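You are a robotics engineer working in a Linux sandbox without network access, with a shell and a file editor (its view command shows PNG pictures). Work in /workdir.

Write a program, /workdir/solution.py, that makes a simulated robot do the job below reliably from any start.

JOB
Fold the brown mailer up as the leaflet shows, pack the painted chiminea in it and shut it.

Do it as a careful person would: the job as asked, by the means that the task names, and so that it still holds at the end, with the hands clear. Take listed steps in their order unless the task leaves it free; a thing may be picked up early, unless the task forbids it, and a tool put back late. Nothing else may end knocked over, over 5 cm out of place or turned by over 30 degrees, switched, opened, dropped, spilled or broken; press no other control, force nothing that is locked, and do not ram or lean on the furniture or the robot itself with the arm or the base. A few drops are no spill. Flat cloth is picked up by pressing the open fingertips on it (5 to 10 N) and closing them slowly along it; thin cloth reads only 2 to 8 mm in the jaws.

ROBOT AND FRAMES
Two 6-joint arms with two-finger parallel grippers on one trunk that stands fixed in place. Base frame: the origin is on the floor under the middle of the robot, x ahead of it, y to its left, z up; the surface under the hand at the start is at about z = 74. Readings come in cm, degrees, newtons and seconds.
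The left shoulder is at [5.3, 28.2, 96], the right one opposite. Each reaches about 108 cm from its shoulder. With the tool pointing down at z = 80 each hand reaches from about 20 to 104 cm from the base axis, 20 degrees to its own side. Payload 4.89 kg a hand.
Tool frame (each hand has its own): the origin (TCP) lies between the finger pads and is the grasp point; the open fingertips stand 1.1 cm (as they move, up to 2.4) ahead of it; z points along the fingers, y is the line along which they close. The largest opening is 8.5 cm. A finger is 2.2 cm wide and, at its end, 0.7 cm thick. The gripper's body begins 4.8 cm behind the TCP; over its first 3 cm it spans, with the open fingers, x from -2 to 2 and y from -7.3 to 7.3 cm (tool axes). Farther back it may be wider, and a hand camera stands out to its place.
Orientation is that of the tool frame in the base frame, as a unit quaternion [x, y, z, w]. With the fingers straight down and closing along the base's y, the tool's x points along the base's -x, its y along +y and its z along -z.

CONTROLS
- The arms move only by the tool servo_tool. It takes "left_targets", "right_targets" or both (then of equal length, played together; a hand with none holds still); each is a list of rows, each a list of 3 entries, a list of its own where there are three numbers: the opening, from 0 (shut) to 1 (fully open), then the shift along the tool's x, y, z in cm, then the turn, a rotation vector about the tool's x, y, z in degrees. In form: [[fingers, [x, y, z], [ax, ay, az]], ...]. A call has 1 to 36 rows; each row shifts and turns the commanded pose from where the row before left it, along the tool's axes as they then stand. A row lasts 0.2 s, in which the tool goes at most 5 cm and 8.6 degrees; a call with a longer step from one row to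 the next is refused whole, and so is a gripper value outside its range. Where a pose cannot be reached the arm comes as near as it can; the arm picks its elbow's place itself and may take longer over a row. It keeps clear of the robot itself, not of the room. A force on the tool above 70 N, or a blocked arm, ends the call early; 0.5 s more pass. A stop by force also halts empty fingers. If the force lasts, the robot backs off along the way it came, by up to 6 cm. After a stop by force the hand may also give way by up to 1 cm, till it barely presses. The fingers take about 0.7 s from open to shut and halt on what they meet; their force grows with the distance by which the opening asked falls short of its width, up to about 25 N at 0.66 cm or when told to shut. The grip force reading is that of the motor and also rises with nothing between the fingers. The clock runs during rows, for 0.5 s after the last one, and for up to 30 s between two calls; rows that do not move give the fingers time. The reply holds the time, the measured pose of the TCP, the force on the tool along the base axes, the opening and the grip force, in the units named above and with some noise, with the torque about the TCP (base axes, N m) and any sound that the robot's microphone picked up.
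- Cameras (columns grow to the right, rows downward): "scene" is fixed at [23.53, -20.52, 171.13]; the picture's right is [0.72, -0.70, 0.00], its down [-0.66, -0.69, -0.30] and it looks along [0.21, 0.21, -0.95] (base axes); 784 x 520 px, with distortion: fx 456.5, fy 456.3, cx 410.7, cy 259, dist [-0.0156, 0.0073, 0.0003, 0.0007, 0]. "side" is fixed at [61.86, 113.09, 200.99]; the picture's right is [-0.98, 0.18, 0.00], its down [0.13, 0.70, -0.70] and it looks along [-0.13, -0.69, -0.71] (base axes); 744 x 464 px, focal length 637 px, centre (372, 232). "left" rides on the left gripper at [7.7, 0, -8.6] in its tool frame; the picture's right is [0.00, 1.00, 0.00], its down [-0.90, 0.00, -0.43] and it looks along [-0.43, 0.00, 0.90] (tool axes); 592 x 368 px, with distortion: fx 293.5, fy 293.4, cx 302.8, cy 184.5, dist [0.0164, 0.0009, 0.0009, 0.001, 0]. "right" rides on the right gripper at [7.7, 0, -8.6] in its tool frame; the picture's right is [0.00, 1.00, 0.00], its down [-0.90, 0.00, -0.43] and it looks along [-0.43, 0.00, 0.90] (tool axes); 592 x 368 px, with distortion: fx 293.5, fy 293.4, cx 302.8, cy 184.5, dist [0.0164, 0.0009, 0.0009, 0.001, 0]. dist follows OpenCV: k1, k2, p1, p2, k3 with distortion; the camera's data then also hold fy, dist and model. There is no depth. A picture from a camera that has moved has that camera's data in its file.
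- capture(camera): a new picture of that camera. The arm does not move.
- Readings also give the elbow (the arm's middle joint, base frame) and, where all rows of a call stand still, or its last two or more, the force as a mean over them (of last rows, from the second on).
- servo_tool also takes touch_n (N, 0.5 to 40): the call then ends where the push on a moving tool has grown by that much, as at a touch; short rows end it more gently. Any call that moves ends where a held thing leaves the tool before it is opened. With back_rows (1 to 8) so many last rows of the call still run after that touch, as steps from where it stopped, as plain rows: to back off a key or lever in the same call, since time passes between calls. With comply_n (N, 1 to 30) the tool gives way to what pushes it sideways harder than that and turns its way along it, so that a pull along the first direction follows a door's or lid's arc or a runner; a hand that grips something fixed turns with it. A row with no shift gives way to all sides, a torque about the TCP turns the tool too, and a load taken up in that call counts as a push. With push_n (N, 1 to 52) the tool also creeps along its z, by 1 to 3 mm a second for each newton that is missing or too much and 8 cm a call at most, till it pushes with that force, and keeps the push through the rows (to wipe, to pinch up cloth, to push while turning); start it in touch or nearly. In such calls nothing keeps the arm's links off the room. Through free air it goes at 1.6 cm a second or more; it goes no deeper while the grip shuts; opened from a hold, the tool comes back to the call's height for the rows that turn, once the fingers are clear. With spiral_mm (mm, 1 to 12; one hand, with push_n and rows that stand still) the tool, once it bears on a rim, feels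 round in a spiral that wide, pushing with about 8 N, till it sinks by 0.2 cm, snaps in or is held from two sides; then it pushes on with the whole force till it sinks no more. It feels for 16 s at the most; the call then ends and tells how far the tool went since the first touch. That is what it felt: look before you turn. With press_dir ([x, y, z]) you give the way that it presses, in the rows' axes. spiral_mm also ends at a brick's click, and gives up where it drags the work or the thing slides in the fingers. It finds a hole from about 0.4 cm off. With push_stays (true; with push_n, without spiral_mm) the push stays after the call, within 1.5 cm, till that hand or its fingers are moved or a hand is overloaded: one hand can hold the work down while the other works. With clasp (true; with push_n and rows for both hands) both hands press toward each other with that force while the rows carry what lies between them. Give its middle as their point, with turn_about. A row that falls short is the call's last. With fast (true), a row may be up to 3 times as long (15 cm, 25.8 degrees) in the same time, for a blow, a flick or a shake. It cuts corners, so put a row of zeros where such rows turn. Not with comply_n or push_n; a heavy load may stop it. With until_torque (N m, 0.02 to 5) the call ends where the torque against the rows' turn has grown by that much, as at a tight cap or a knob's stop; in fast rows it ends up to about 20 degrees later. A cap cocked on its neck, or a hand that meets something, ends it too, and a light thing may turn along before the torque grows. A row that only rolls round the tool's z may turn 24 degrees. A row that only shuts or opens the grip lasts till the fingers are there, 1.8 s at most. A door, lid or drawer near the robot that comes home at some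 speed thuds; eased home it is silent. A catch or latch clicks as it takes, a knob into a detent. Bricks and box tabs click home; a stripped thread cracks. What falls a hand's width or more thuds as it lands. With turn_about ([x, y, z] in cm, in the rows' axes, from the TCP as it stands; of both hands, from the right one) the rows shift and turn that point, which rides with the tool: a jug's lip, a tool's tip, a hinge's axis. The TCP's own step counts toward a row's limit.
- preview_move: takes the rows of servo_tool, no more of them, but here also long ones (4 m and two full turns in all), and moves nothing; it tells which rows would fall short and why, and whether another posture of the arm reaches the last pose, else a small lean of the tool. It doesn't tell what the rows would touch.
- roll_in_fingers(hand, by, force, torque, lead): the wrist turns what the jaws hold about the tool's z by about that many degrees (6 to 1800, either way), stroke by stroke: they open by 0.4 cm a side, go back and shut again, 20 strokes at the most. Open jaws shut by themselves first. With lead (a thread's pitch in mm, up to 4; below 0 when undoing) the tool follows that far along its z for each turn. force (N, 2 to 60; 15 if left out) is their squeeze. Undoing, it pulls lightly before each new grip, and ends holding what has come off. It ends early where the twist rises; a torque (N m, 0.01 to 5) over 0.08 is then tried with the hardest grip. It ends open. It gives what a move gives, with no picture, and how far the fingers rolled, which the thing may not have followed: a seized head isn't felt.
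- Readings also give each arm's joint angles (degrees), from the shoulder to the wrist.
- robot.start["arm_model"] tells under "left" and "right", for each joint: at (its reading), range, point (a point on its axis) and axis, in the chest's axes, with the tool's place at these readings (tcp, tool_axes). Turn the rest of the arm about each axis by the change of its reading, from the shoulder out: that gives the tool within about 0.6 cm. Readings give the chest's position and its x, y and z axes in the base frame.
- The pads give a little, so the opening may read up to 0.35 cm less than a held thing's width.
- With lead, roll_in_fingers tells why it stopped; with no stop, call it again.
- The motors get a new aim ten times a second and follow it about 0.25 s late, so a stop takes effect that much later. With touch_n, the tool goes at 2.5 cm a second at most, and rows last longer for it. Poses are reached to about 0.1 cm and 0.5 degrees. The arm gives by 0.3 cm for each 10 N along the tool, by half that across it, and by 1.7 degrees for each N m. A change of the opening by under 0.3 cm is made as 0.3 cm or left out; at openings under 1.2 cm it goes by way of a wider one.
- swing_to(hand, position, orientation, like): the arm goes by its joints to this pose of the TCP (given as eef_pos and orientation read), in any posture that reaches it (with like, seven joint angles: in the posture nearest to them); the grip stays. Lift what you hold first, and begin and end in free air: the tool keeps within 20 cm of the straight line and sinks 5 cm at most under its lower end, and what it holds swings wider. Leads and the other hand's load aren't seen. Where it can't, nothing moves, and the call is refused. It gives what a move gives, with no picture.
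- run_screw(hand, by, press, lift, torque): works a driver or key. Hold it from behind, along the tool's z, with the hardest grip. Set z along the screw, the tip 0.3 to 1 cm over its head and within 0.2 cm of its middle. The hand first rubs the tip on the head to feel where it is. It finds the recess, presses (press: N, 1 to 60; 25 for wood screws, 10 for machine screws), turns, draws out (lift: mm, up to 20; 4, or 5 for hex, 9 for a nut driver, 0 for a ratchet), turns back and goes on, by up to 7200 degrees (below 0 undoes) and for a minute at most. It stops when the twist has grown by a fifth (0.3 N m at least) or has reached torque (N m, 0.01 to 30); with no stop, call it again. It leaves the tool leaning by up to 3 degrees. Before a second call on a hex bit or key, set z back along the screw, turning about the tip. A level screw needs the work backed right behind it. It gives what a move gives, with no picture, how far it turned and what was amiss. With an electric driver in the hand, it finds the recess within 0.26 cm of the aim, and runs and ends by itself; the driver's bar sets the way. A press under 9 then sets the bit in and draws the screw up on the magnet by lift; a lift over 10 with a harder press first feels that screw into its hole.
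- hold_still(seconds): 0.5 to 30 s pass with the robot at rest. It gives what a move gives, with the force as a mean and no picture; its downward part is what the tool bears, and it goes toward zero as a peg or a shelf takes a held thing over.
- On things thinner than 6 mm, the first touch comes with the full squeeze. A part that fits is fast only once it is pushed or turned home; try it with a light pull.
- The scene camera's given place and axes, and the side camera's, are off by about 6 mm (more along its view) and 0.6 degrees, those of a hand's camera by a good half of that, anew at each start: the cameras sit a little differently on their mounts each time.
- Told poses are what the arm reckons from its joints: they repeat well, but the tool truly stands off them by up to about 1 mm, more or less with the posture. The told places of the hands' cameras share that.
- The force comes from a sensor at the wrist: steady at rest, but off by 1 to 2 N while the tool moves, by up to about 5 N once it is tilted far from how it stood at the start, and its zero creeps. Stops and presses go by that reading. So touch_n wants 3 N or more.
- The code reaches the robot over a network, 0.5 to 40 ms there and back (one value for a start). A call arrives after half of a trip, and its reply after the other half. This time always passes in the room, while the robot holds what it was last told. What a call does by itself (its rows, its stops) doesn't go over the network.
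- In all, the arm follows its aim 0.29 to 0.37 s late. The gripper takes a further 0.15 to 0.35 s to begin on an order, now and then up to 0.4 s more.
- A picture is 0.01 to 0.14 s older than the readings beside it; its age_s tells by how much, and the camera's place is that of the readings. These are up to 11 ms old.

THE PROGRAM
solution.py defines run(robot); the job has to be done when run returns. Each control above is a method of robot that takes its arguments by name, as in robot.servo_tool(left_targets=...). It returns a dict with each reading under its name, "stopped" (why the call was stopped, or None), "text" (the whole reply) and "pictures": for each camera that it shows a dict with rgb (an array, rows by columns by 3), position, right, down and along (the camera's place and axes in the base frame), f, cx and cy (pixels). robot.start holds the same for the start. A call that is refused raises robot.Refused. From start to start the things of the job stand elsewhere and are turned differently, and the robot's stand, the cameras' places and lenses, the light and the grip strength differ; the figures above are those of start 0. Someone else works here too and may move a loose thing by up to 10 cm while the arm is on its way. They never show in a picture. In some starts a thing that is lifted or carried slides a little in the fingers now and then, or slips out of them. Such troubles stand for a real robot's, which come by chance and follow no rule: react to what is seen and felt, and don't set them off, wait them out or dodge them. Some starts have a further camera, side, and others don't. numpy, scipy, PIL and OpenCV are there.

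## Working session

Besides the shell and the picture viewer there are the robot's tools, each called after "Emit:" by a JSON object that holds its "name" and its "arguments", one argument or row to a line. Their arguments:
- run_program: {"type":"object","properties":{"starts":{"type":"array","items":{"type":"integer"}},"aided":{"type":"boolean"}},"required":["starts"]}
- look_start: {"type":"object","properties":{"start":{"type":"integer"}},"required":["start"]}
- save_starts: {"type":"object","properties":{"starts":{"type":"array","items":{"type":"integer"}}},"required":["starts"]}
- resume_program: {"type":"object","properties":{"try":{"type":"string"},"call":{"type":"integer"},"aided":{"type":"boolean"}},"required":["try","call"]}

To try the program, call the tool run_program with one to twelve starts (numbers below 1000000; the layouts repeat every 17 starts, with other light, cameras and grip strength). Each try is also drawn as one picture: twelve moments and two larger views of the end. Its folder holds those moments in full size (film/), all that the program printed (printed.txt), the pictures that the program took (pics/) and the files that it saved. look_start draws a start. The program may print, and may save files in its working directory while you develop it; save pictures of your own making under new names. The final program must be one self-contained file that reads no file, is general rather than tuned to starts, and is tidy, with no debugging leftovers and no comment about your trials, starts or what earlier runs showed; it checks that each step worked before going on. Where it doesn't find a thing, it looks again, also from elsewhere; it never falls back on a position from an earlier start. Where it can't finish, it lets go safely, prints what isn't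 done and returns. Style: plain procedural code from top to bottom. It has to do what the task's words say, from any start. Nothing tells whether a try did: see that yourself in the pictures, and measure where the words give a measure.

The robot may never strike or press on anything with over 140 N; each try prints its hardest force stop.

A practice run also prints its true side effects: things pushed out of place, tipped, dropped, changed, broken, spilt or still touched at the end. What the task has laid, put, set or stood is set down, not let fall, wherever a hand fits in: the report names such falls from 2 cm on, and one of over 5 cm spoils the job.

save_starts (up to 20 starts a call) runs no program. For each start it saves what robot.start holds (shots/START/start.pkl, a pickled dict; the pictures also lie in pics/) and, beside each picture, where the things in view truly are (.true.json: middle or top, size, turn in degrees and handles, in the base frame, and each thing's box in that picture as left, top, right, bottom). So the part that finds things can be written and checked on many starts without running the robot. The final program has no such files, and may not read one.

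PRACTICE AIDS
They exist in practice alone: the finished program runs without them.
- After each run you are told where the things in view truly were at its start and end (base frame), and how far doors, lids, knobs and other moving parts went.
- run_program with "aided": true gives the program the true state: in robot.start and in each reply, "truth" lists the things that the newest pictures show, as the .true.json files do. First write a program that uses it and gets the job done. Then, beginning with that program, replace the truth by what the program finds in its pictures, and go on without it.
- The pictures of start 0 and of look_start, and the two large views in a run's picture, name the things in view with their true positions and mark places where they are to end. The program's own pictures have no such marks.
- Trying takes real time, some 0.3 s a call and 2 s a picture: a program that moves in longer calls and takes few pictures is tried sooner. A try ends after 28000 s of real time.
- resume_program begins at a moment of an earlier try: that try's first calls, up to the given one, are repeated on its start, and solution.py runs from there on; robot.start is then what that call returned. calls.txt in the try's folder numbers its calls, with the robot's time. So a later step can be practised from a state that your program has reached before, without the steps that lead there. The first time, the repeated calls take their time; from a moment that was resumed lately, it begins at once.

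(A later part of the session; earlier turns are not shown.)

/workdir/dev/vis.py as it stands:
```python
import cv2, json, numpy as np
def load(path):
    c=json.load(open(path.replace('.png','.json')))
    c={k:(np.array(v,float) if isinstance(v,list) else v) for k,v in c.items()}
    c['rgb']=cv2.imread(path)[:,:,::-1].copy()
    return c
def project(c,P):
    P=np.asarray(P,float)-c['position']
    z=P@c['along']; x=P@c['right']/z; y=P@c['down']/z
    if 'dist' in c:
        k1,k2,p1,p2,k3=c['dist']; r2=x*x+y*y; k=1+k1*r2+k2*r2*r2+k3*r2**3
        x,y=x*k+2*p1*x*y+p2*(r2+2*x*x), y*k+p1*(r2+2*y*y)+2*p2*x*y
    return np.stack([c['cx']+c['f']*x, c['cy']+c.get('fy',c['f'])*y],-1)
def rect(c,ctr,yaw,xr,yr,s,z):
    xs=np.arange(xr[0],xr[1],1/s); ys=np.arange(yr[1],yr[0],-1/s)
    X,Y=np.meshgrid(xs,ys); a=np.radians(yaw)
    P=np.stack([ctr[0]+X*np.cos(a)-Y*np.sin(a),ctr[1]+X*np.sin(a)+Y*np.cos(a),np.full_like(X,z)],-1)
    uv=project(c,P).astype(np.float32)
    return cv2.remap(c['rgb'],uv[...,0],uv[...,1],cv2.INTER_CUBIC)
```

View /tmp/a.png

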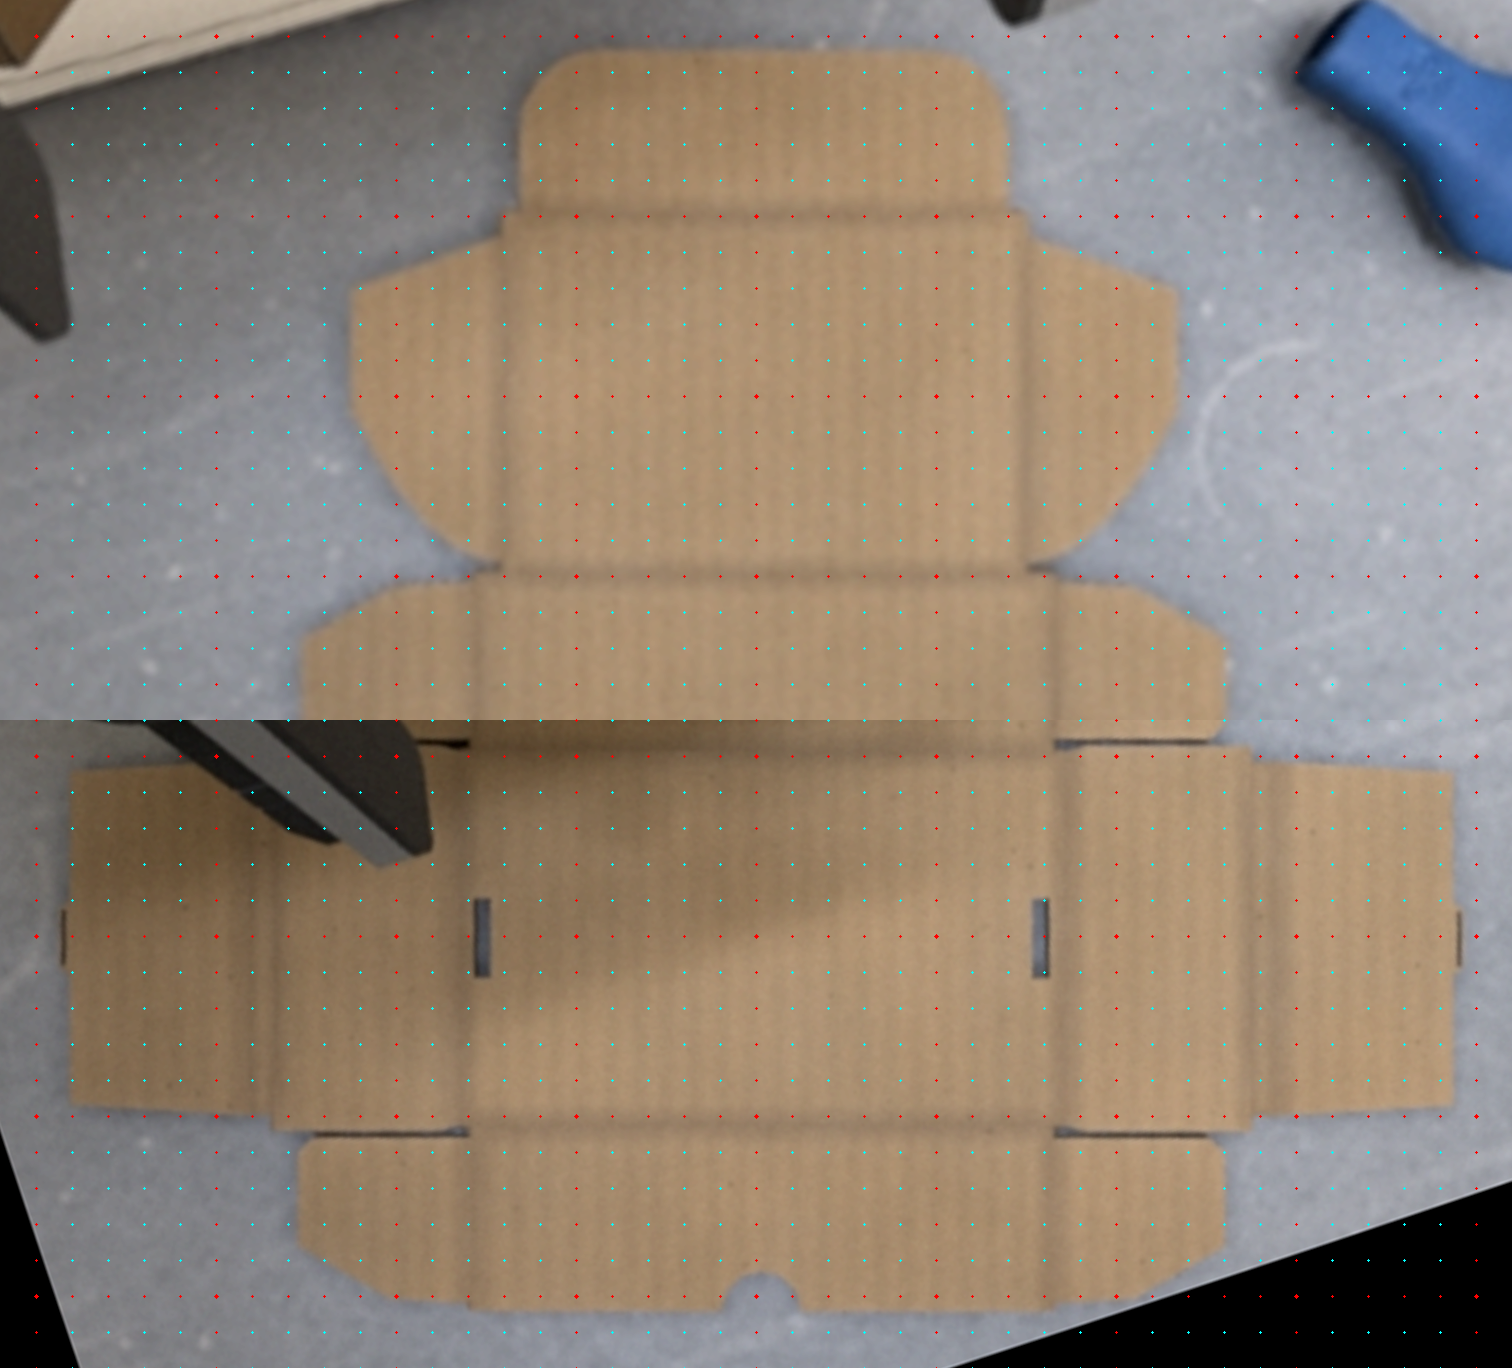

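View /workdir/runs/002_start1/film.png

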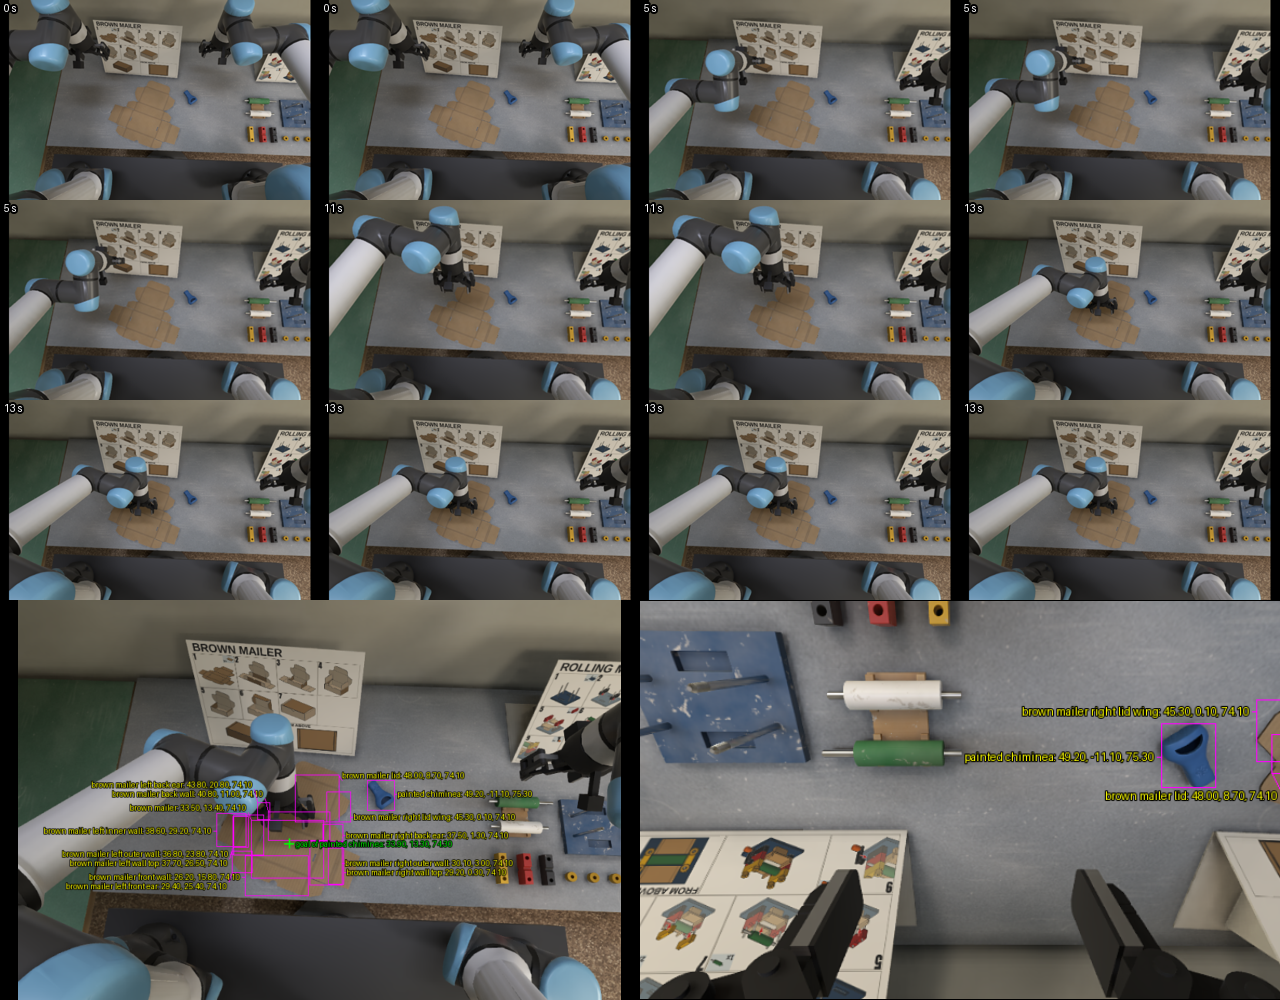

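```bash
cd /workdir; cat > dev/lib.py <<'EOF'
import numpy as np, cv2, pickle, os, sys
from scipy.spatial.transform import Rotation as Rot
np.set_printoptions(precision=2, suppress=True, linewidth=200)
A = lambda *v: np.array(v, float)
S = {}
HANDS = ('left', 'right')
DOWN = np.diag([-1., 1, -1])
def rot(ax, deg): return Rot.from_euler(ax, deg, degrees=True).as_matrix()
def unit(v): return np.asarray(v, float) / np.linalg.norm(v)
def frame(z, y):
    z = unit(z); y = unit(np.asarray(y, float) - z * (z @ y))
    return np.column_stack([np.cross(y, z), y, z])
def meas(h):
    r = S['r']
    return np.array(r[h + '_eef_pos'], float), Rot.from_quat(r[h + '_orientation']).as_matrix()
def sync(h):
    S[h] = (*meas(h), S[h][2] if h in S else S['r'][h + '_grip_width'] / 8.5)
def init(robot):
    S['robot'] = robot; S['r'] = robot.start; S['n'] = 0; S['truth'] = {}
    note(robot.start)
    for h in HANDS: sync(h)
def note(r):
    for t in r.get('truth', []) or []:
        t = dict(t); t['n'] = S['n']; S['truth'][t['name']] = t
def call(name, **k):
    S['n'] += 1
    r = getattr(S['robot'], name)(**k)
    note(r)
    if 'left_eef_pos' in r: S['r'] = r
    return r
def cap(c): return call('capture', camera=c)['pictures'][c]
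def ang(R0, R1): return np.degrees(np.linalg.norm(Rot.from_matrix(R0.T @ R1).as_rotvec()))
def move(left=None, right=None, v=4.0, w=8.0, rest=0, **opt):
    paths = {h: p for h, p in (('left', left), ('right', right)) if p is not None}
    m = max(map(len, paths.values()))
    rows = {h: [] for h in paths}
    cur = {h: S[h] for h in paths}
    for i in range(m):
        nxt = {h: p[min(i, len(p) - 1)] for h, p in paths.items()}
        n = int(max(1, *[np.ceil(max(np.linalg.norm(nxt[h][0] - cur[h][0]) / v, ang(cur[h][1], nxt[h][1]) / w) - 1e-6) for h in paths]))
        for h in paths:
            (p0, R0, g0), (p1, R1, g1) = cur[h], nxt[h]
            rv = Rot.from_matrix(R0.T @ R1).as_rotvec() / n
            Rc = R0
            for k in range(n):
                rows[h].append([float(np.clip(g1, 0, 1)), (Rc.T @ (p1 - p0) / n).tolist(), np.degrees(rv).tolist()])
                Rc = Rc @ Rot.from_rotvec(rv).as_matrix()
        cur = nxt
    for h in paths: rows[h] += [[rows[h][-1][0], [0, 0, 0], [0, 0, 0]]] * rest
    N = len(next(iter(rows.values())))
    for i in range(0, N, 36):
        r = call('servo_tool', **{h + '_targets': rows[h][i:i + 36] for h in paths}, **opt)
        if r['stopped']: break
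    for h in paths: S[h] = cur[h]
    if r['stopped'] or 'push_n' in opt or 'comply_n' in opt:
        for h in paths: sync(h)
    if r['stopped']: print('   STOP', S['n'], r['stopped'])
    return r
def extra(r):
    return [l for l in r['text'].split('\n') if not l.startswith(('time_s', 'left_', 'right_', 'chest', 'truth')) and 'joints allow' not in l]
SHORT = {'front wall': 'F', 'back wall': 'B', 'lid': 'lid', 'tuck flap': 'tuck', 'left front ear': 'LFe', 'right front ear': 'RFe', 'left back ear': 'LBe', 'right back ear': 'RBe',
         'left outer wall': 'Lo', 'left wall top': 'Lt', 'left inner wall': 'Li', 'right outer wall': 'Ro', 'right wall top': 'Rt', 'right inner wall': 'Ri', 'left lid wing': 'Lw', 'right lid wing': 'Rw'}
def angles():
    T = S['truth']; out = []
    for k, s in SHORT.items():
        t = T.get('brown mailer ' + k)
        if t and abs(t['now']) > 0.5: out.append('%s=%.0f%s' % (s, t['now'], '' if t['n'] == S['n'] else '?'))
    m = T.get('brown mailer')
    if m: out.append('box %s %s t%s%s' % (m['centre'], m['yaw'], m['tilt'], '' if m['n'] == S['n'] else '?'))
    return ' '.join(out)
def show(tag='', hands=HANDS):
    r = S['r']
    print('%d %s t=%.1f' % (S['n'], tag, r['time_s']), *['| %s d%s F%s w%.2f' % (h[0], meas(h)[0] - S[h][0], np.array(r[h + '_contact_force']), r[h + '_grip_width']) for h in hands], '|', angles(), *extra(r))
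def truebox():
    m = S['truth']['brown mailer']
    S['box'] = (A(m['centre'][0], m['centre'][1], 74.0), rot('z', m['yaw']))
def tipz(g):
    return 1.1 + np.sqrt(5.715 ** 2 - (4.25 * g - 0.49) ** 2) - 4.30
def at(p, R, g=0., off=(0, 0, 0)):
    """pose that puts the point `off` (tool axes, from the middle of the fingertips) at box point p"""
    c, B = S['box']; Rw = B @ R
    return (c + B @ A(*p) - Rw @ (A(*off) + A(0, 0, tipz(g))), Rw, g)
def shifted(h, d, g=None):
    p, R, g0 = S[h]
    return (p + A(*d), R, g0 if g is None else g)
def save(name):
    d = {k: v for k, v in S.items() if k != 'robot'}
    pickle.dump(d, open('ck_%s.pkl' % name, 'wb')); print('CHECKPOINT', name, 'call', S['n'])
def load(robot, run, name):
    S.update(pickle.load(open('/workdir/runs/%s/ck_%s.pkl' % (run, name), 'rb')))
    S['robot'] = robot; S['r'] = robot.start
EOF
cat > solution.py <<'EOF'
import sys; sys.path.insert(0,'/workdir/dev')
from lib import *
def run(robot):
    init(robot)
    move(left=[(A(42,45,95),DOWN,1)], right=[(A(45,-30,100),DOWN,1)]); show()
    for g in (1,.75,.5,.25,.1,0):
        move(left=[(A(42,45,77.5),DOWN,g)],rest=4); show('pre',['left'])
        r=move(left=[(A(42,45,74),DOWN,g)],v=.15,touch_n=3); print(g,meas('left')[0],tipz(g)); show('touch',['left'])
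        r=move(left=[S['left']],rest=3); print(g,meas('left')[0],tipz(g)); show('still',['left'])
        move(left=[shifted('left',(0,0,2))]); print(meas('left')[0]); show('up',['left'])
        sync('left')
    move(left=[(A(42,45,105),DOWN,1)])
    move(left=[(A(42,2,108),rot('y',25)@DOWN,1)], right=[(A(40,-8,88),frame((0,1,0),(1,0,0)),1)]); show()
    for g in (1,.5,0):
        move(right=[shifted('right',(0,0,0),g)],rest=5); cap('left'); print(S['n'],meas('right'))
    move(right=[(A(40,-8,88),frame((0,1,0),(0,0,-1)),0)]); show()
    cap('left'); print(S['n'],meas('right'))
    cap('scene');cap('side')
EOF
```

```text
(no output)
```

Emit:
{"name": "run_program", "arguments": {
  "starts": [1],
  "aided": true
}}

```text
start 1: the program ran to its end; ended at 59 s after 37 calls; force stops 0; side effects: none; picture: runs/003_start1/film.png
truly, at the start (base frame, cm): brown mailer middle [33.5, 13.4, 74.1], turned -108.0 degrees; painted chiminea middle [49.2, -11.1, 75.3], turned -53.0 degrees; brown mailer inside top [33.9, 13.3, 74.3], turned -108.0 degrees; mailer leaflet middle [71.1, 16.5, 87.3], turned -93.0 degrees; brown mailer left lid wing middle [50.8, 17.2, 74.1], turned to 0.0 degrees (shut 90.0, open 0.0); brown mailer right lid wing middle [45.3, 0.1, 74.1], turned to 0.0 degrees (shut 90.0, open 0.0); brown mailer left back ear middle [43.8, 20.8, 74.1], turned to 0.0 degrees (shut 90.0, open 0.0); brown mailer left inner wall middle [38.6, 29.2, 74.1], turned to -0.0 degrees (shut 90.0, open 0.0); brown mailer tuck flap middle [54.8, 6.5, 74.1], turned to -0.0 degrees (shut 90.0, open 0.0); brown mailer left wall top middle [37.7, 26.5, 74.1], turned to -0.0 degrees (shut 90.0, open 0.0); brown mailer left outer wall middle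 [36.8, 23.8, 74.1], turned to -0.0 degrees (shut 90.0, open 0.0); brown mailer lid middle [48.0, 8.7, 74.1], turned to -0.0 degrees (shut 90.0, open 0.0); brown mailer right back ear middle [37.5, 1.3, 74.1], turned to 0.0 degrees (shut 90.0, open 0.0); brown mailer back wall middle [40.8, 11.0, 74.1], turned to -0.0 degrees (shut 90.0, open 0.0); drive roller middle [48.1, -49.5, 76.2], turned 179.0 degrees; brown mailer left front ear middle [29.4, 25.4, 74.1], turned to -0.0 degrees (shut 90.0, open 0.0)
truly, at the end (base frame, cm): brown mailer middle [33.5, 13.4, 74.1], turned -108.0 degrees; painted chiminea middle [49.2, -11.1, 75.3], turned -53.0 degrees; brown mailer inside top [33.9, 13.3, 74.3], turned -108.0 degrees; brown mailer right lid wing middle [45.3, 0.1, 74.1], turned to 0.0 degrees (shut 90.0, open 0.0); brown mailer right back ear middle [37.5, 1.3, 74.1], turned to 0.0 degrees (shut 90.0, open 0.0); brown mailer right inner wall middle [28.3, -2.4, 74.1], turned to 0.0 degrees (shut 90.0, open 0.0); brown mailer right wall top middle [29.2, 0.3, 74.1], turned to -0.0 degrees (shut 90.0, open 0.0); brown mailer right outer wall middle [30.1, 3.0, 74.1], turned to -0.0 degrees (shut 90.0, open 0.0); brown mailer lid middle [48.0, 8.7, 74.1], turned to -0.0 degrees (shut 90.0, open 0.0); brown mailer back wall middle [40.8, 11.0, 74.1], turned to -0.0 degrees (shut 90.0, open 0.0); brown mailer tuck flap middle [54.8, 6.5, 74.1], turned to -0.0 degrees (shut 90.0, open 0.0); brown mailer right front ear middle [23.1, 6.0, 74.1], turned to -0.0 degrees (shut 90.0, open 0.0); brown mailer left lid wing middle [50.8, 17.2, 74.1], turned to 0.0 degrees (shut 90.0, open 0.0); brown mailer front wall middle [26.2, 15.8, 74.1], turned to 0.0 degrees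 (shut 90.0, open 0.0); brown mailer left back ear middle [43.8, 20.8, 74.1], turned to 0.0 degrees (shut 90.0, open 0.0); brown mailer left outer wall middle [36.8, 23.8, 74.1], turned to -0.0 degrees (shut 90.0, open 0.0)
truly, parts that move: brown mailer left lid wing turns from 90 (shut) to 0 (open) degrees: 0 at the start, 0 to 0 on the way, 0 at the end; brown mailer right lid wing turns from 90 (shut) to 0 (open) degrees: 0 at the start, 0 to 0 on the way, 0 at the end; brown mailer left back ear turns from 90 (shut) to 0 (open) degrees: 0 at the start, 0 to 0 on the way, 0 at the end; brown mailer left inner wall turns from 90 (shut) to 0 (open) degrees: -0 at the start, -0 to -0 on the way, -0 at the end; brown mailer tuck flap turns from 90 (shut) to 0 (open) degrees: -0 at the start, -0 to -0 on the way, -0 at the end; brown mailer left wall top turns from 90 (shut) to 0 (open) degrees: -0 at the start, -0 to -0 on the way, -0 at the end; brown mailer left outer wall turns from 90 (shut) to 0 (open) degrees: -0 at the start, -0 to -0 on the way, -0 at the end; brown mailer lid turns from 90 (shut) to 0 (open) degrees: -0 at the start, -0 to -0 on the way, -0 at the end
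w2.13 | box [33.5, 13.4, 74.1] -108.0 t0
[42.01 44.98 78.38]
17 up t=30.9 | l d[-0.03 -0.01 -0.04] F[ 0.  -0.1 -0.6] w2.13 | box [33.5, 13.4, 74.1] -108.0 t0
18 pre t=32.5 | l d[-0.01 -0.01  0.04] F[ 0.2 -0.4  0. ] w0.89 | box [33.5, 13.4, 74.1] -108.0 t0
   STOP 19 stopped in row 10 (left hand): the force on the tool changed by as much as was asked; the commanded pose now lies on the row's line, as far along as the tool got
0.1 [42.05 45.08 76.43] 2.514630346750349
19 touch t=35.0 | l d[0. 0. 0.] F[ 0.  -0.4  0.4] w0.89 | box [33.5, 13.4, 74.1] -108.0 t0 stopped in row 10 (left hand): the force on the tool changed by as much as was asked; the commanded pose now lies on the row's line, as far along as the tool got
0.1 [42.05 45.08 76.43] 2.514630346750349
20 still t=36.4 | l d[0. 0. 0.] F[ 0.1 -0.3  0. ] w0.89 | box [33.5, 13.4, 74.1] -108.0 t0
[41.93 45.07 78.44]
21 up t=37.2 | l d[-0.12 -0.01  0.01] F[-0.2 -0.6 -0.3] w0.89 | box [33.5, 13.4, 74.1] -108.0 t0
22 pre t=38.8 | l d[ 0.06 -0.05 -0.01] F[ 0.3  0.2 -0.1] w0.00 | box [33.5, 13.4, 74.1] -108.0 t0
   STOP 23 stopped in row 10 (left hand): the force on the tool changed by as much as was asked; the commanded pose now lies on the row's line, as far along as the tool got
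0 [42.11 44.98 76.38] 2.493955128028321
23 touch t=41.3 | l d[0. 0. 0.] F[ 0.1  0.  -0.1] w0.00 | box [33.5, 13.4, 74.1] -108.0 t0 stopped in row 10 (left hand): the force on the tool changed by as much as was asked; the commanded pose now lies on the row's line, as far along as the tool got
0 [42.11 44.98 76.38] 2.493955128028321
24 still t=42.7 | l d[0. 0. 0.] F[-0.1 -0.1  0. ] w0.00 | box [33.5, 13.4, 74.1] -108.0 t0
[42.1  44.98 78.38]
25 up t=43.5 | l d[-0.01  0.    0.  ] F[ 0.1 -0.1 -0.8] w0.00 | box [33.5, 13.4, 74.1] -108.0 t0
27  t=49.3 | l d[ 0.09 -0.06  0.03] F[-0.7  0.7 -0.5] w8.53 | r d[0.   0.   0.05] F[-1.   0.3 -0.2] w8.53 | box [33.5, 13.4, 74.1] -108.0 t0
29 (array([39.98, -7.99, 88.06]), array([[ 0.,  1.,  0.],
       [-0.,  0.,  1.],
       [ 1., -0.,  0.]]))
31 (array([39.98, -8.  , 88.06]), array([[ 0.,  1.,  0.],
       [-0.,  0.,  1.],
       [ 1., -0.,  0.]]))
33 (array([39.98, -8.  , 88.06]), array([[ 0.,  1.,  0.],
       [-0.,  0.,  1.],
       [ 1., -0.,  0.]]))
34  t=59.0 | l d[ 0.1  -0.02  0.04] F[-0.7  0.5 -0.5] w8.53 | r d[0.05 0.   0.02] F[-0.8 -0.2  0. ] w0.00 | box [33.5, 13.4, 74.1] -108.0 t0
35 (array([40.05, -8.  , 88.02]), array([[ 1., -0., -0.],
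       [ 0., -0.,  1.],
       [-0., -1.,  0.]]))
```

```bash
cd /workdir; grep -E "^[0-9.]+ \[|still" runs/003_start1/printed.txt | cut -c1-90 | head -12; ls runs/003_start1/pics/*.png
python3 -c "
import sys,glob; sys.path.insert(0,'dev')
from vis import *
fs=sorted(glob.glob('runs/003_start1/pics/*left.png'))[1:]
s=22; out=[]
for f in fs:
    a=rect(load(f),(40,-8),0,(-10,10),(-22,4),s,88.06)
    im=np.clip((a/255.)**.55*255,0,255).astype(np.uint8)[:,:,::-1].copy()
    for x in range(-10,11):
      for y in range(-22,5):
        cv2.circle(im,(int((x+10)*s),int((4-y)*s)),2 if x%5==0 and y%5==0 else 0,(0,0,255) if x%5==0 or y%5==0 else (255,255,0),-1)
    out.append(im)
cv2.imwrite('/tmp/a.png',np.hstack(out))
"
```

```text
1 [42.   45.   75.09] 1.1039081077550899
1 [42.   45.   75.09] 1.1039081077550899
4 still t=9.9 | l d[0. 0. 0.] F[ 0.3 -0.1  0. ] w8.53 | box [33.5, 13.4, 74.1] -108.0 t0
0.75 [42.12 44.99 75.78] 1.8383249944798132
0.75 [42.12 44.99 75.79] 1.8383249944798132
8 still t=17.1 | l d[0.   0.   0.01] F[ 0.2 -0.2  0.1] w6.45 | box [33.5, 13.4, 74.1] -108
0.5 [42.02 44.98 76.24] 2.2761300203702257
0.5 [42.02 44.97 76.24] 2.2761300203702257
12 still t=23.6 | l d[ 0.   -0.01  0.  ] F[ 0.   0.  -0.2] w4.24 | box [33.5, 13.4, 74.1] 
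0.25 [42.04 44.99 76.42] 2.4862526104632385
0.25 [42.03 44.98 76.42] 2.4862526104632385
16 still t=30.0 | l d[-0.01 -0.01  0.  ] F[ 0.2 -0.2  0. ] w2.13 | box [33.5, 13.4, 74.1] 
runs/003_start1/pics/000_left.png
runs/003_start1/pics/000_right.png
runs/003_start1/pics/000_scene.png
runs/003_start1/pics/000_side.png
runs/003_start1/pics/036_left.png
runs/003_start1/pics/038_left.png
runs/003_start1/pics/041_left.png
runs/003_start1/pics/043_left.png
runs/003_start1/pics/044_scene.png
runs/003_start1/pics/045_side.png
```

View /tmp/a.png

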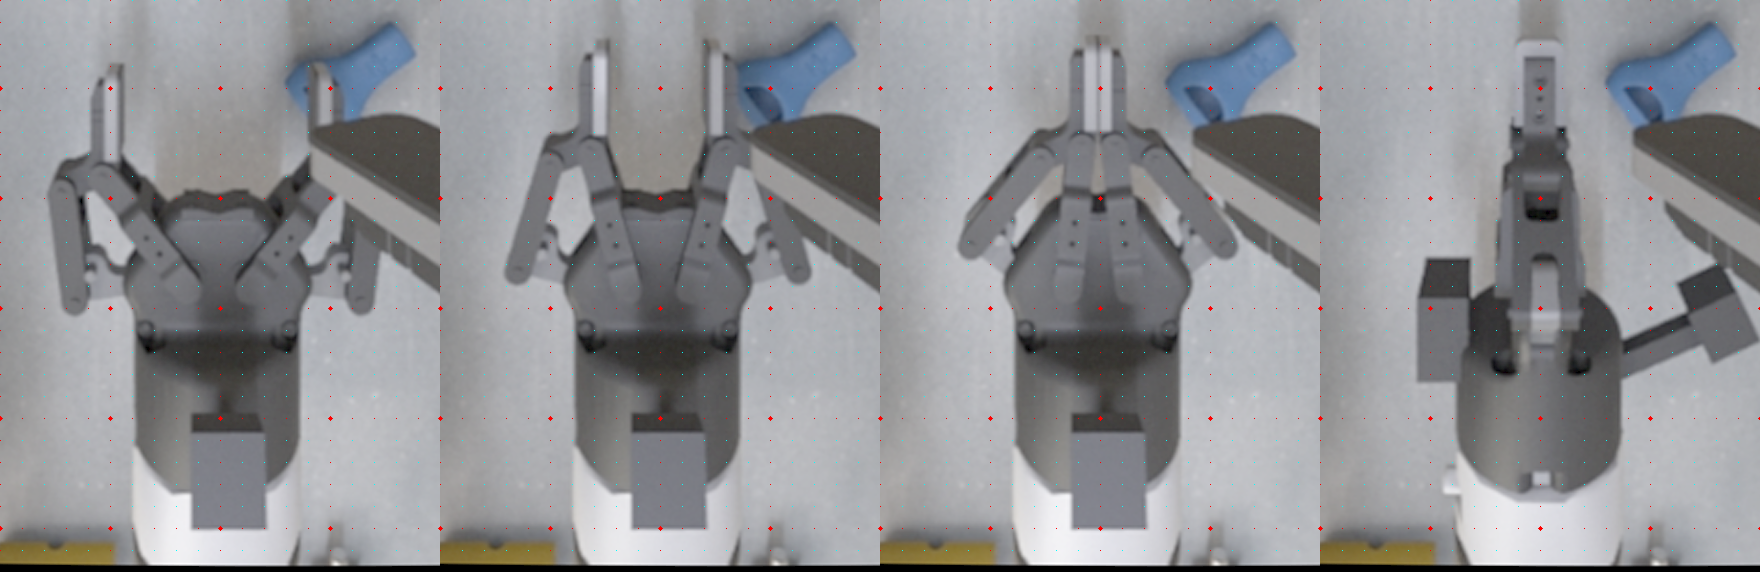

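```bash
cd /workdir; python3 - <<'EOF'
s=open('dev/lib.py').read()
s=s.replace("return 1.1 + np.sqrt(5.715 ** 2 - (4.25 * g - 0.49) ** 2) - 4.30","return np.interp(g, (0, .1, .25, .5, .75, 1), (2.38, 2.43, 2.42, 2.24, 1.79, 1.09))")
s=s.replace("if r['stopped']: print('   STOP', S['n'], r['stopped'])","if r['stopped'] and 'as much as was asked' not in r['stopped']: print('   STOP', S['n'], r['stopped'])")
s=s.replace("and 'joints allow' not in l]","and 'joints allow' not in l and 'as much as was asked' not in l]")
s+='''
def tip(h):
    c, B = S['box']; p, R = meas(h)
    return B.T @ (p + R[:, 2] * tipz(S[h][2]) - c)
def fbox(h): return S['box'][1].T @ np.array(S['r'][h + '_contact_force'])
def show(tag='', hands=HANDS):
    r = S['r']
    f = lambda v, d=2: ','.join('%.*f' % (d, x) for x in v)
    print('%d %s t=%.0f' % (S['n'], tag, r['time_s']), *['| %s (%s) F(%s) w%.2f' % (h[0], f(tip(h)), f(fbox(h), 1), r[h + '_grip_width']) for h in hands], '|', angles(), *extra(r))
'''
open('dev/lib.py','w').write(s)
EOF
cat > solution.py <<'EOF'
import sys; sys.path.insert(0,'/workdir/dev')
from lib import *
def run(robot):
    init(robot); truebox()
    V=frame((0,0,-1),(-1,0,0))
    RL=rot('y',-25)@V
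    move(left=[at((-8,0,20),RL)], right=[at((21,2.5,20),V)])
    move(left=[at((-4,0,1.5),RL)], right=[at((21,2.5,1),V)]); show()
    move(left=[at((-4,0,0),RL)],v=.15,touch_n=3); show('touch')
    move(left=[shifted('left',(0,0,-.2))],rest=3); show('press')
    move(right=[at((21,2.5,-1),V)],v=.15,touch_n=3); show('touch')
    z=tip('right')[2]
    move(right=[at((21,2.5,z+.04),V)])
    move(right=[at((19,2.5,z+.04),V)],v=.1,touch_n=3); show('edge')
    cap('scene');cap('side');cap('right')
    save('edge')
    x=tip('right')[0]-.7; L=x-8.33
    move(right=[shifted('right',S['box'][1]@A(-.05,0,0))],rest=3); show('load')
    for a in (2,5,10,15,20,30,40):
        aa=np.radians(a); l=L-.05-a*.005
        move(right=[at((8.33+.7+l*np.cos(aa),2.5,z+.04+l*np.sin(aa)),V)],v=.5,rest=2); show('a%d'%a)
    cap('scene');cap('side');cap('right');show()
    move(right=[at((24,2.5,10),V)],rest=3); show('off')
    call('hold_still',seconds=5); show()
EOF
```

```text
(no output)
```

Emit:
{"name": "run_program", "arguments": {
  "starts": [3],
  "aided": true
}}

```text
start 3: the program ran to its end; ended at 35 s after 23 calls; force stops 0; side effects: order box is still touched; picture: runs/004_start3/film.png
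truly, at the start (base frame, cm): brown mailer middle [54.5, 10.9, 74.1], turned -67.0 degrees; painted chiminea middle [65.7, -10.7, 75.3], turned -41.0 degrees; brown mailer inside top [54.9, 11.1, 74.3], turned -67.0 degrees; brown mailer left lid wing middle [65.0, 25.3, 74.1], turned to 0.0 degrees (shut 90.0, open 0.0); brown mailer left back ear middle [57.4, 23.3, 74.1], turned to 0.0 degrees (shut 90.0, open 0.0); brown mailer left inner wall middle [47.9, 26.1, 74.1], turned to -0.0 degrees (shut 90.0, open 0.0); brown mailer left wall top middle [49.0, 23.5, 74.1], turned to -0.0 degrees (shut 90.0, open 0.0); brown mailer left outer wall middle [50.2, 20.9, 74.1], turned to -0.0 degrees (shut 90.0, open 0.0); brown mailer lid middle [68.5, 16.9, 74.1], turned to -0.0 degrees (shut 90.0, open 0.0); brown mailer back wall middle [61.6, 14.0, 74.1], turned to -0.0 degrees (shut 90.0, open 0.0); brown mailer right inner wall middle [61.1, -4.3, 74.1], turned to 0.0 degrees (shut 90.0, open 0.0); brown mailer tuck flap middle [75.1, 19.8, 74.1], turned to -0.0 degrees (shut 90.0, open 0.0); brown mailer right front ear middle [51.6, -1.5, 74.1], turned to -0.0 degrees (shut 90.0, open 0.0); brown mailer right wall top middle [60.0, -1.8, 74.1], turned to -0.0 degrees (shut 90.0, open 0.0); brown mailer left front ear middle [43.5, 17.3, 74.1], turned to -0.0 degrees (shut 90.0, open 0.0); brown mailer right outer wall middle [58.8, 0.9, 74.1], turned to -0.0 degrees (shut 90.0, open 0.0)
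truly, at the end (base frame, cm): brown mailer middle [54.3, 11.3, 74.1], turned -67.0 degrees; painted chiminea middle [65.9, -10.8, 75.3], turned -44.0 degrees; brown mailer inside top [54.7, 11.5, 74.3], turned -67.0 degrees; brown mailer left outer wall middle [50.1, 21.4, 74.2], turned to 0.0 degrees (shut 90.0, open 0.0); brown mailer front wall middle [47.3, 8.3, 74.2], turned to 0.0 degrees (shut 90.0, open 0.0); brown mailer back wall middle [61.4, 14.4, 74.2], turned to 0.0 degrees (shut 90.0, open 0.0); brown mailer left wall top middle [48.9, 24.0, 74.2], turned to -0.0 degrees (shut 90.0, open 0.0); brown mailer left front ear middle [43.4, 17.8, 74.2], turned to 0.0 degrees (shut 90.0, open 0.0); brown mailer left back ear middle [57.3, 23.7, 74.2], turned to 0.0 degrees (shut 90.0, open 0.0); brown mailer left inner wall middle [47.8, 26.6, 74.2], turned to -0.0 degrees (shut 90.0, open 0.0); brown mailer right inner wall middle [60.9, -3.9, 74.2], turned to -0.0 degrees (shut 90.0, open 0.0); brown mailer right outer wall middle [58.6, 1.3, 74.2], turned to 0.0 degrees (shut 90.0, open 0.0); brown mailer lid middle [68.4, 17.3, 74.2], turned to -0.0 degrees (shut 90.0, open 0.0); brown mailer left lid wing middle [64.9, 25.7, 74.2], turned to 0.0 degrees (shut 90.0, open 0.0); brown mailer right wall top middle [59.8, -1.3, 74.2], turned to 0.0 degrees (shut 90.0, open 0.0); brown mailer right front ear middle [51.4, -1.0, 74.2], turned to -0.0 degrees (shut 90.0, open 0.0)
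truly, parts that move: brown mailer left lid wing turns from 90 (shut) to 0 (open) degrees: 0 at the start, 0 to 0 on the way, 0 at the end; brown mailer left back ear turns from 90 (shut) to 0 (open) degrees: 0 at the start, 0 to 0 on the way, 0 at the end; brown mailer left inner wall turns from 90 (shut) to 0 (open) degrees: -0 at the start, -0 to -0 on the way, -0 at the end; brown mailer left wall top turns from 90 (shut) to 0 (open) degrees: -0 at the start, -0 to -0 on the way, -0 at the end; brown mailer left outer wall turns from 90 (shut) to 0 (open) degrees: -0 at the start, -0 to -0 on the way, 0 at the end; brown mailer lid turns from 90 (shut) to 0 (open) degrees: -0 at the start, -0 to -0 on the way, -0 at the end; brown mailer back wall turns from 90 (shut) to 0 (open) degrees: -0 at the start, -0 to -0 on the way, 0 at the end; brown mailer right inner wall turns from 90 (shut) to 0 (open) degrees: 0 at the start, 0 to 0 on the way, -0 at the end
2  t=3 | l (-3.97,-0.04,1.49) F(0.2,0.1,0.6) w0.00 | r (20.97,2.53,1.03) F(-0.2,0.5,0.1) w0.00 | box [54.5, 10.9, 74.1] -67.0 t0
3 touch t=6 | l (-3.99,-0.02,0.48) F(1.0,0.6,0.4) w0.00 | r (20.98,2.53,1.01) F(0.0,0.1,-0.2) w0.00 | box [54.5, 10.9, 74.1] -67.0 t0
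4 press t=7 | l (-3.99,-0.02,0.44) F(0.5,-0.4,4.1) w0.00 | r (20.97,2.53,1.02) F(0.2,0.0,0.1) w0.00 | box [54.5, 10.9, 74.1] -67.0 t0
5 touch t=10 | l (-3.99,-0.02,0.48) F(0.6,0.6,1.2) w0.00 | r (20.97,2.46,0.01) F(-0.7,0.1,0.8) w0.00 | box [54.5, 10.9, 74.1] -67.0 t0
7 edge t=15 | l (-4.02,-0.03,0.49) F(0.5,0.3,0.2) w0.00 | r (19.14,2.55,0.06) F(-0.2,-0.2,0.0) w0.00 | box [54.3, 11.3, 74.1] -67.0 t0
CHECKPOINT edge call 10
11 load t=17 | l (-4.02,-0.03,0.49) F(0.4,0.5,-0.2) w0.00 | r (19.15,2.55,0.06) F(-0.5,0.2,0.0) w0.00 | box [54.3, 11.3, 74.1] -67.0 t0
12 a2 t=18 | l (-4.02,-0.02,0.49) F(0.4,0.4,-0.2) w0.00 | r (19.07,2.46,0.37) F(-0.4,0.2,0.3) w0.00 | box [54.3, 11.3, 74.1] -67.0 t0
13 a5 t=19 | l (-4.02,-0.02,0.49) F(0.5,0.1,0.1) w0.00 | r (19.08,2.49,0.86) F(-0.3,-0.2,-0.1) w0.00 | box [54.3, 11.3, 74.1] -67.0 t0
14 a10 t=21 | l (-4.02,-0.02,0.49) F(0.3,0.4,0.1) w0.00 | r (18.92,2.49,1.77) F(-0.7,-0.3,-0.1) w0.00 | box [54.3, 11.3, 74.1] -67.0 t0
15 a15 t=22 | l (-4.02,-0.02,0.49) F(0.3,0.4,0.0) w0.00 | r (18.65,2.56,2.61) F(-0.0,-0.1,-0.6) w0.00 | box [54.3, 11.3, 74.1] -67.0 t0
16 a20 t=24 | l (-4.02,-0.02,0.49) F(0.7,0.1,0.1) w0.00 | r (18.44,2.52,3.41) F(-0.2,0.4,0.4) w0.00 | box [54.3, 11.3, 74.1] -67.0 t0
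17 a30 t=25 | l (-4.02,-0.03,0.49) F(0.2,0.3,-0.2) w0.00 | r (17.67,2.49,4.96) F(-0.2,-0.1,-0.2) w0.00 | box [54.3, 11.3, 74.1] -67.0 t0
18 a40 t=27 | l (-4.02,-0.02,0.49) F(0.2,0.3,0.0) w0.00 | r (16.62,2.50,6.37) F(-0.2,0.1,0.1) w0.00 | box [54.3, 11.3, 74.1] -67.0 t0
21  t=27 | l (-4.02,-0.02,0.49) F(0.2,0.3,0.0) w0.00 | r (16.62,2.50,6.37) F(-0.2,0.1,0.1) w0.00 | box [54.3, 11.3, 74.1] -67.0 t0
22 off t=29 | l (-4.01,-0.02,0.49) F(0.3,0.3,0.0) w0.00 | r (23.96,2.53,9.98) F(-0.3,-0.6,0.2) w0.00 | box [54.3, 11.3, 74.1] -67.0 t0
23  t=34 | l (-4.02,-0.02,0.49) F(0.3,0.3,0.0) w0.00 | r (23.96,2.53,9.98) F(0.2,-0.4,0.2) w0.00 | box [54.3, 11.3, 74.1] -67.0 t0
```

```bash
cd /workdir; cat > solution.py <<'EOF'
import sys; sys.path.insert(0,'/workdir/dev')
from lib import *
def run(robot):
    init(robot); truebox()
    V=frame((0,0,-1),(-1,0,0))
    RL=rot('y',-25)@V
    move(left=[at((-8,0,20),RL)], right=[at((21,2.5,20),V)])
    move(left=[at((-4,0,1.5),RL)], right=[at((21,2.5,1),V)])
    move(right=[at((21,2.5,-1),V)],v=.15,touch_n=3); show('touch')
    z=tip('right')[2]
    move(right=[at((21,2.5,z+.04),V)])
    move(left=[at((-4,0,0),RL)],v=.15,touch_n=3); show('touch')
    move(left=[shifted('left',(0,0,-.4))],rest=3); show('press')
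    move(left=[S['left']],right=[at((19,2.5,z+.04),V)],v=.1,touch_n=3); show('edge')
    cap('scene');cap('side')
    save('edge')
    x=tip('right')[0]-.7; L=x-8.33
    move(left=[S['left']],right=[shifted('right',S['box'][1]@A(-.05,0,0))],rest=3); show('load')
    for a in (2,5,10,20,30,40):
        aa=np.radians(a); l=L-.05-a*.005
        move(left=[S['left']],right=[at((8.33+.7+l*np.cos(aa),2.5,z+.04+l*np.sin(aa)),V)],v=.5,rest=2); show('a%d'%a)
    cap('scene');cap('side');show()
    move(left=[S['left']],right=[at((24,2.5,10),V)],rest=3); show('off')
    call('hold_still',seconds=5); show()
EOF
```

```text
(no output)
```

Emit:
{"name": "run_program", "arguments": {
  "starts": [11],
  "aided": true
}}

```text
start 11: the program ran to its end; ended at 33 s after 20 calls; force stops 0; side effects: order box is still touched; picture: runs/005_start11/film.png
truly, at the start (base frame, cm): brown mailer middle [42.9, 8.1, 74.1], turned -54.0 degrees; painted chiminea middle [44.6, -29.4, 75.3], turned -59.0 degrees; brown mailer inside top [43.2, 8.3, 74.3], turned -54.0 degrees; mailer leaflet middle [77.1, 8.2, 87.3], turned -94.0 degrees; brown mailer tuck flap middle [60.9, 21.3, 74.1], turned to -0.0 degrees (shut 90.0, open 0.0); brown mailer lid middle [55.2, 17.1, 74.1], turned to -0.0 degrees (shut 90.0, open 0.0); brown mailer right inner wall middle [52.7, -5.3, 74.1], turned to 0.0 degrees (shut 90.0, open 0.0); brown mailer left lid wing middle [49.9, 24.4, 74.1], turned to 0.0 degrees (shut 90.0, open 0.0); brown mailer right lid wing middle [60.6, 9.9, 74.1], turned to 0.0 degrees (shut 90.0, open 0.0); brown mailer right wall top middle [51.1, -3.1, 74.1], turned to -0.0 degrees (shut 90.0, open 0.0); brown mailer right front ear middle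 [42.8, -4.7, 74.1], turned to -0.0 degrees (shut 90.0, open 0.0); brown mailer right outer wall middle [49.3, -0.7, 74.1], turned to -0.0 degrees (shut 90.0, open 0.0); drive roller middle [53.1, -49.5, 76.2], turned 179.0 degrees; brown mailer back wall middle [49.1, 12.6, 74.1], turned to -0.0 degrees (shut 90.0, open 0.0); idle roller middle [46.1, -48.5, 76.2], turned -179.0 degrees; brown mailer left back ear middle [42.9, 20.8, 74.1], turned to 0.0 degrees (shut 90.0, open 0.0)
truly, at the end (base frame, cm): brown mailer middle [42.9, 8.1, 74.1], turned -53.0 degrees; painted chiminea middle [44.6, -29.4, 75.3], turned -59.0 degrees; brown mailer inside top [43.2, 8.3, 74.3], turned -53.0 degrees; brown mailer left outer wall middle [36.4, 16.8, 74.2], turned to 0.0 degrees (shut 90.0, open 0.0); brown mailer left wall top middle [34.7, 19.2, 74.2], turned to -0.0 degrees (shut 90.0, open 0.0); brown mailer left back ear middle [42.9, 20.8, 74.2], turned to 0.0 degrees (shut 90.0, open 0.0); brown mailer back wall middle [49.1, 12.7, 74.1], turned to 0.0 degrees (shut 90.0, open 0.0); brown mailer front wall middle [36.7, 3.5, 74.2], turned to 0.0 degrees (shut 90.0, open 0.0); brown mailer left front ear middle [30.7, 11.8, 74.2], turned to 0.0 degrees (shut 90.0, open 0.0); brown mailer left inner wall middle [33.0, 21.4, 74.2], turned to -0.0 degrees (shut 90.0, open 0.0); brown mailer right inner wall middle [52.8, -5.2, 74.3], turned to 0.2 degrees (shut 90.0, open 0.0); brown mailer left lid wing middle [49.8, 24.5, 74.1], turned to 0.0 degrees (shut 90.0, open 0.0); brown mailer right wall top middle [51.1, -3.0, 74.2], turned to 0.3 degrees (shut 90.0, open 0.0); brown mailer right outer wall middle [49.4, -0.7, 74.2], turned to 0.9 degrees (shut 90.0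, open 0.0); brown mailer lid middle [55.1, 17.2, 74.2], turned to -0.0 degrees (shut 90.0, open 0.0); brown mailer right back ear middle [55.1, 4.4, 74.2], turned to 0.0 degrees (shut 90.0, open 0.0)
truly, parts that move: brown mailer tuck flap turns from 90 (shut) to 0 (open) degrees: -0 at the start, -0 to -0 on the way, -0 at the end; brown mailer lid turns from 90 (shut) to 0 (open) degrees: -0 at the start, -0 to -0 on the way, -0 at the end; brown mailer right inner wall turns from 90 (shut) to 0 (open) degrees: 0 at the start, 0 to 0.2 on the way, 0.2 at the end; brown mailer left lid wing turns from 90 (shut) to 0 (open) degrees: 0 at the start, 0 to 0 on the way, 0 at the end; brown mailer right lid wing turns from 90 (shut) to 0 (open) degrees: 0 at the start, 0 to 0 on the way, 0 at the end; brown mailer right wall top turns from 90 (shut) to 0 (open) degrees: -0 at the start, -0 to 0.3 on the way, 0.3 at the end; brown mailer right front ear turns from 90 (shut) to 0 (open) degrees: -0 at the start, -0 to -0 on the way, -0 at the end; brown mailer right outer wall turns from 90 (shut) to 0 (open) degrees: -0 at the start, -0 to 1.4 on the way, 0.9 at the end
3 touch t=6 | l (-4.00,-0.05,1.53) F(-0.3,0.6,0.6) w0.00 | r (21.02,2.44,0.04) F(-0.4,0.2,0.7) w0.00 | box [42.9, 8.1, 74.1] -54.0 t0
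5 touch t=10 | l (-4.00,-0.04,0.46) F(0.3,0.5,1.0) w0.00 | r (21.03,2.45,0.04) F(0.1,0.4,0.9) w0.00 | box [42.9, 8.1, 74.1] -54.0 t0
6 press t=11 | l (-4.00,-0.01,0.38) F(-1.2,0.2,8.2) w0.00 | r (21.02,2.44,0.04) F(0.1,0.1,0.6) w0.00 | box [42.9, 8.1, 74.1] -54.0 t0
7 edge t=15 | l (-4.01,-0.04,0.44) F(-1.0,0.3,2.5) w0.00 | r (19.62,2.42,0.06) F(0.5,-0.1,0.3) w0.00 | box [42.9, 8.1, 74.1] -54.0 t0
CHECKPOINT edge call 9
10 load t=16 | l (-4.01,-0.04,0.44) F(-1.0,0.3,2.6) w0.00 | r (19.62,2.42,0.06) F(0.1,-0.2,0.1) w0.00 | box [42.9, 8.1, 74.1] -54.0 t0
11 a2 t=18 | l (-4.02,-0.03,0.44) F(-1.0,0.3,2.5) w0.00 | r (19.61,2.50,0.38) F(0.4,0.2,0.4) w0.00 | Ro=1 box [42.9, 8.1, 74.1] -53.0 t0
12 a5 t=19 | l (-4.02,-0.03,0.44) F(-0.9,0.4,2.4) w0.00 | r (19.50,2.53,0.94) F(-0.3,-0.0,0.2) w0.00 | Ro=1 box [42.9, 8.1, 74.1] -53.0 t0
13 a10 t=20 | l (-4.02,-0.03,0.44) F(-1.3,0.4,2.5) w0.00 | r (19.40,2.56,1.84) F(0.5,0.1,-0.1) w0.00 | Ro=1 box [42.9, 8.1, 74.1] -53.0 t0
14 a20 t=22 | l (-4.01,-0.03,0.44) F(-0.7,0.2,2.5) w0.00 | r (18.90,2.53,3.57) F(0.1,0.6,0.2) w0.00 | Ro=1 box [42.9, 8.1, 74.1] -53.0 t0
15 a30 t=24 | l (-4.01,-0.04,0.44) F(-0.8,0.4,2.5) w0.00 | r (18.04,2.56,5.24) F(-0.1,-0.0,0.7) w0.00 | Ro=1 box [42.9, 8.1, 74.1] -53.0 t0
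16 a40 t=26 | l (-4.01,-0.04,0.44) F(-0.7,0.2,2.3) w0.00 | r (17.06,2.50,6.67) F(0.0,0.0,0.3) w0.00 | Ro=1 box [42.9, 8.1, 74.1] -53.0 t0
18  t=26 | l (-4.01,-0.04,0.44) F(-0.7,0.2,2.3) w0.00 | r (17.06,2.50,6.67) F(0.0,0.0,0.3) w0.00 | Ro=1 box [42.9, 8.1, 74.1] -53.0 t0
19 off t=28 | l (-3.99,-0.03,0.44) F(-1.3,0.4,2.7) w0.00 | r (24.08,2.50,9.96) F(-0.1,0.2,0.1) w0.00 | Ro=1 box [42.9, 8.1, 74.1] -53.0 t0
20  t=33 | l (-3.99,-0.03,0.44) F(-1.0,0.8,2.6) w0.00 | r (24.08,2.50,9.96) F(-0.0,0.3,0.3) w0.00 | Ro=1 box [42.9, 8.1, 74.1] -53.0 t0
```

```bash
cd /workdir; cat > solution.py <<'EOF'
import sys; sys.path.insert(0,'/workdir/dev')
from lib import *
def run(robot):
    init(robot); truebox()
    V=frame((0,0,-1),(-1,0,0))
    RL=rot('y',-25)@V
    move(left=[at((-8,0,20),RL)], right=[at((21,2.5,20),V)])
    move(left=[at((-4,0,1),RL)], right=[at((21,2.5,1),V)])
    move(right=[at((21,2.5,-1),V)],v=.15,touch_n=3); show('touch')
    z=tip('right')[2]
    move(right=[at((20.2,2.5,z+.06),V)])
    move(left=[S['left']],rest=6,push_n=15,push_stays=True,press_dir=list(S['left'][1].T@A(0,0,-1))); show('press')
    move(right=[S['right']],rest=6,push_n=4,press_dir=[0,1,0]); show('edge')
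    cap('scene');cap('side')
    x=tip('right')[0]-.7; L=x-8.33
    def P(a): 
        aa=np.radians(a)
        return at((8.33+.7+L*np.cos(aa),2.5,z+.06+L*np.sin(aa)),V)
    prev=0
    for a in (3,6,10,20,30,40):
        d=P(a)[0]-P(prev)[0]; prev=a
        move(right=[shifted('right',d)],v=.3,push_n=4,press_dir=[0,1,0]); show('a%d'%a)
    cap('scene');cap('side');show()
    move(right=[at((24,2.5,10),V)],rest=3); show('off')
    call('hold_still',seconds=5); show()
EOF
```

```text
(no output)
```

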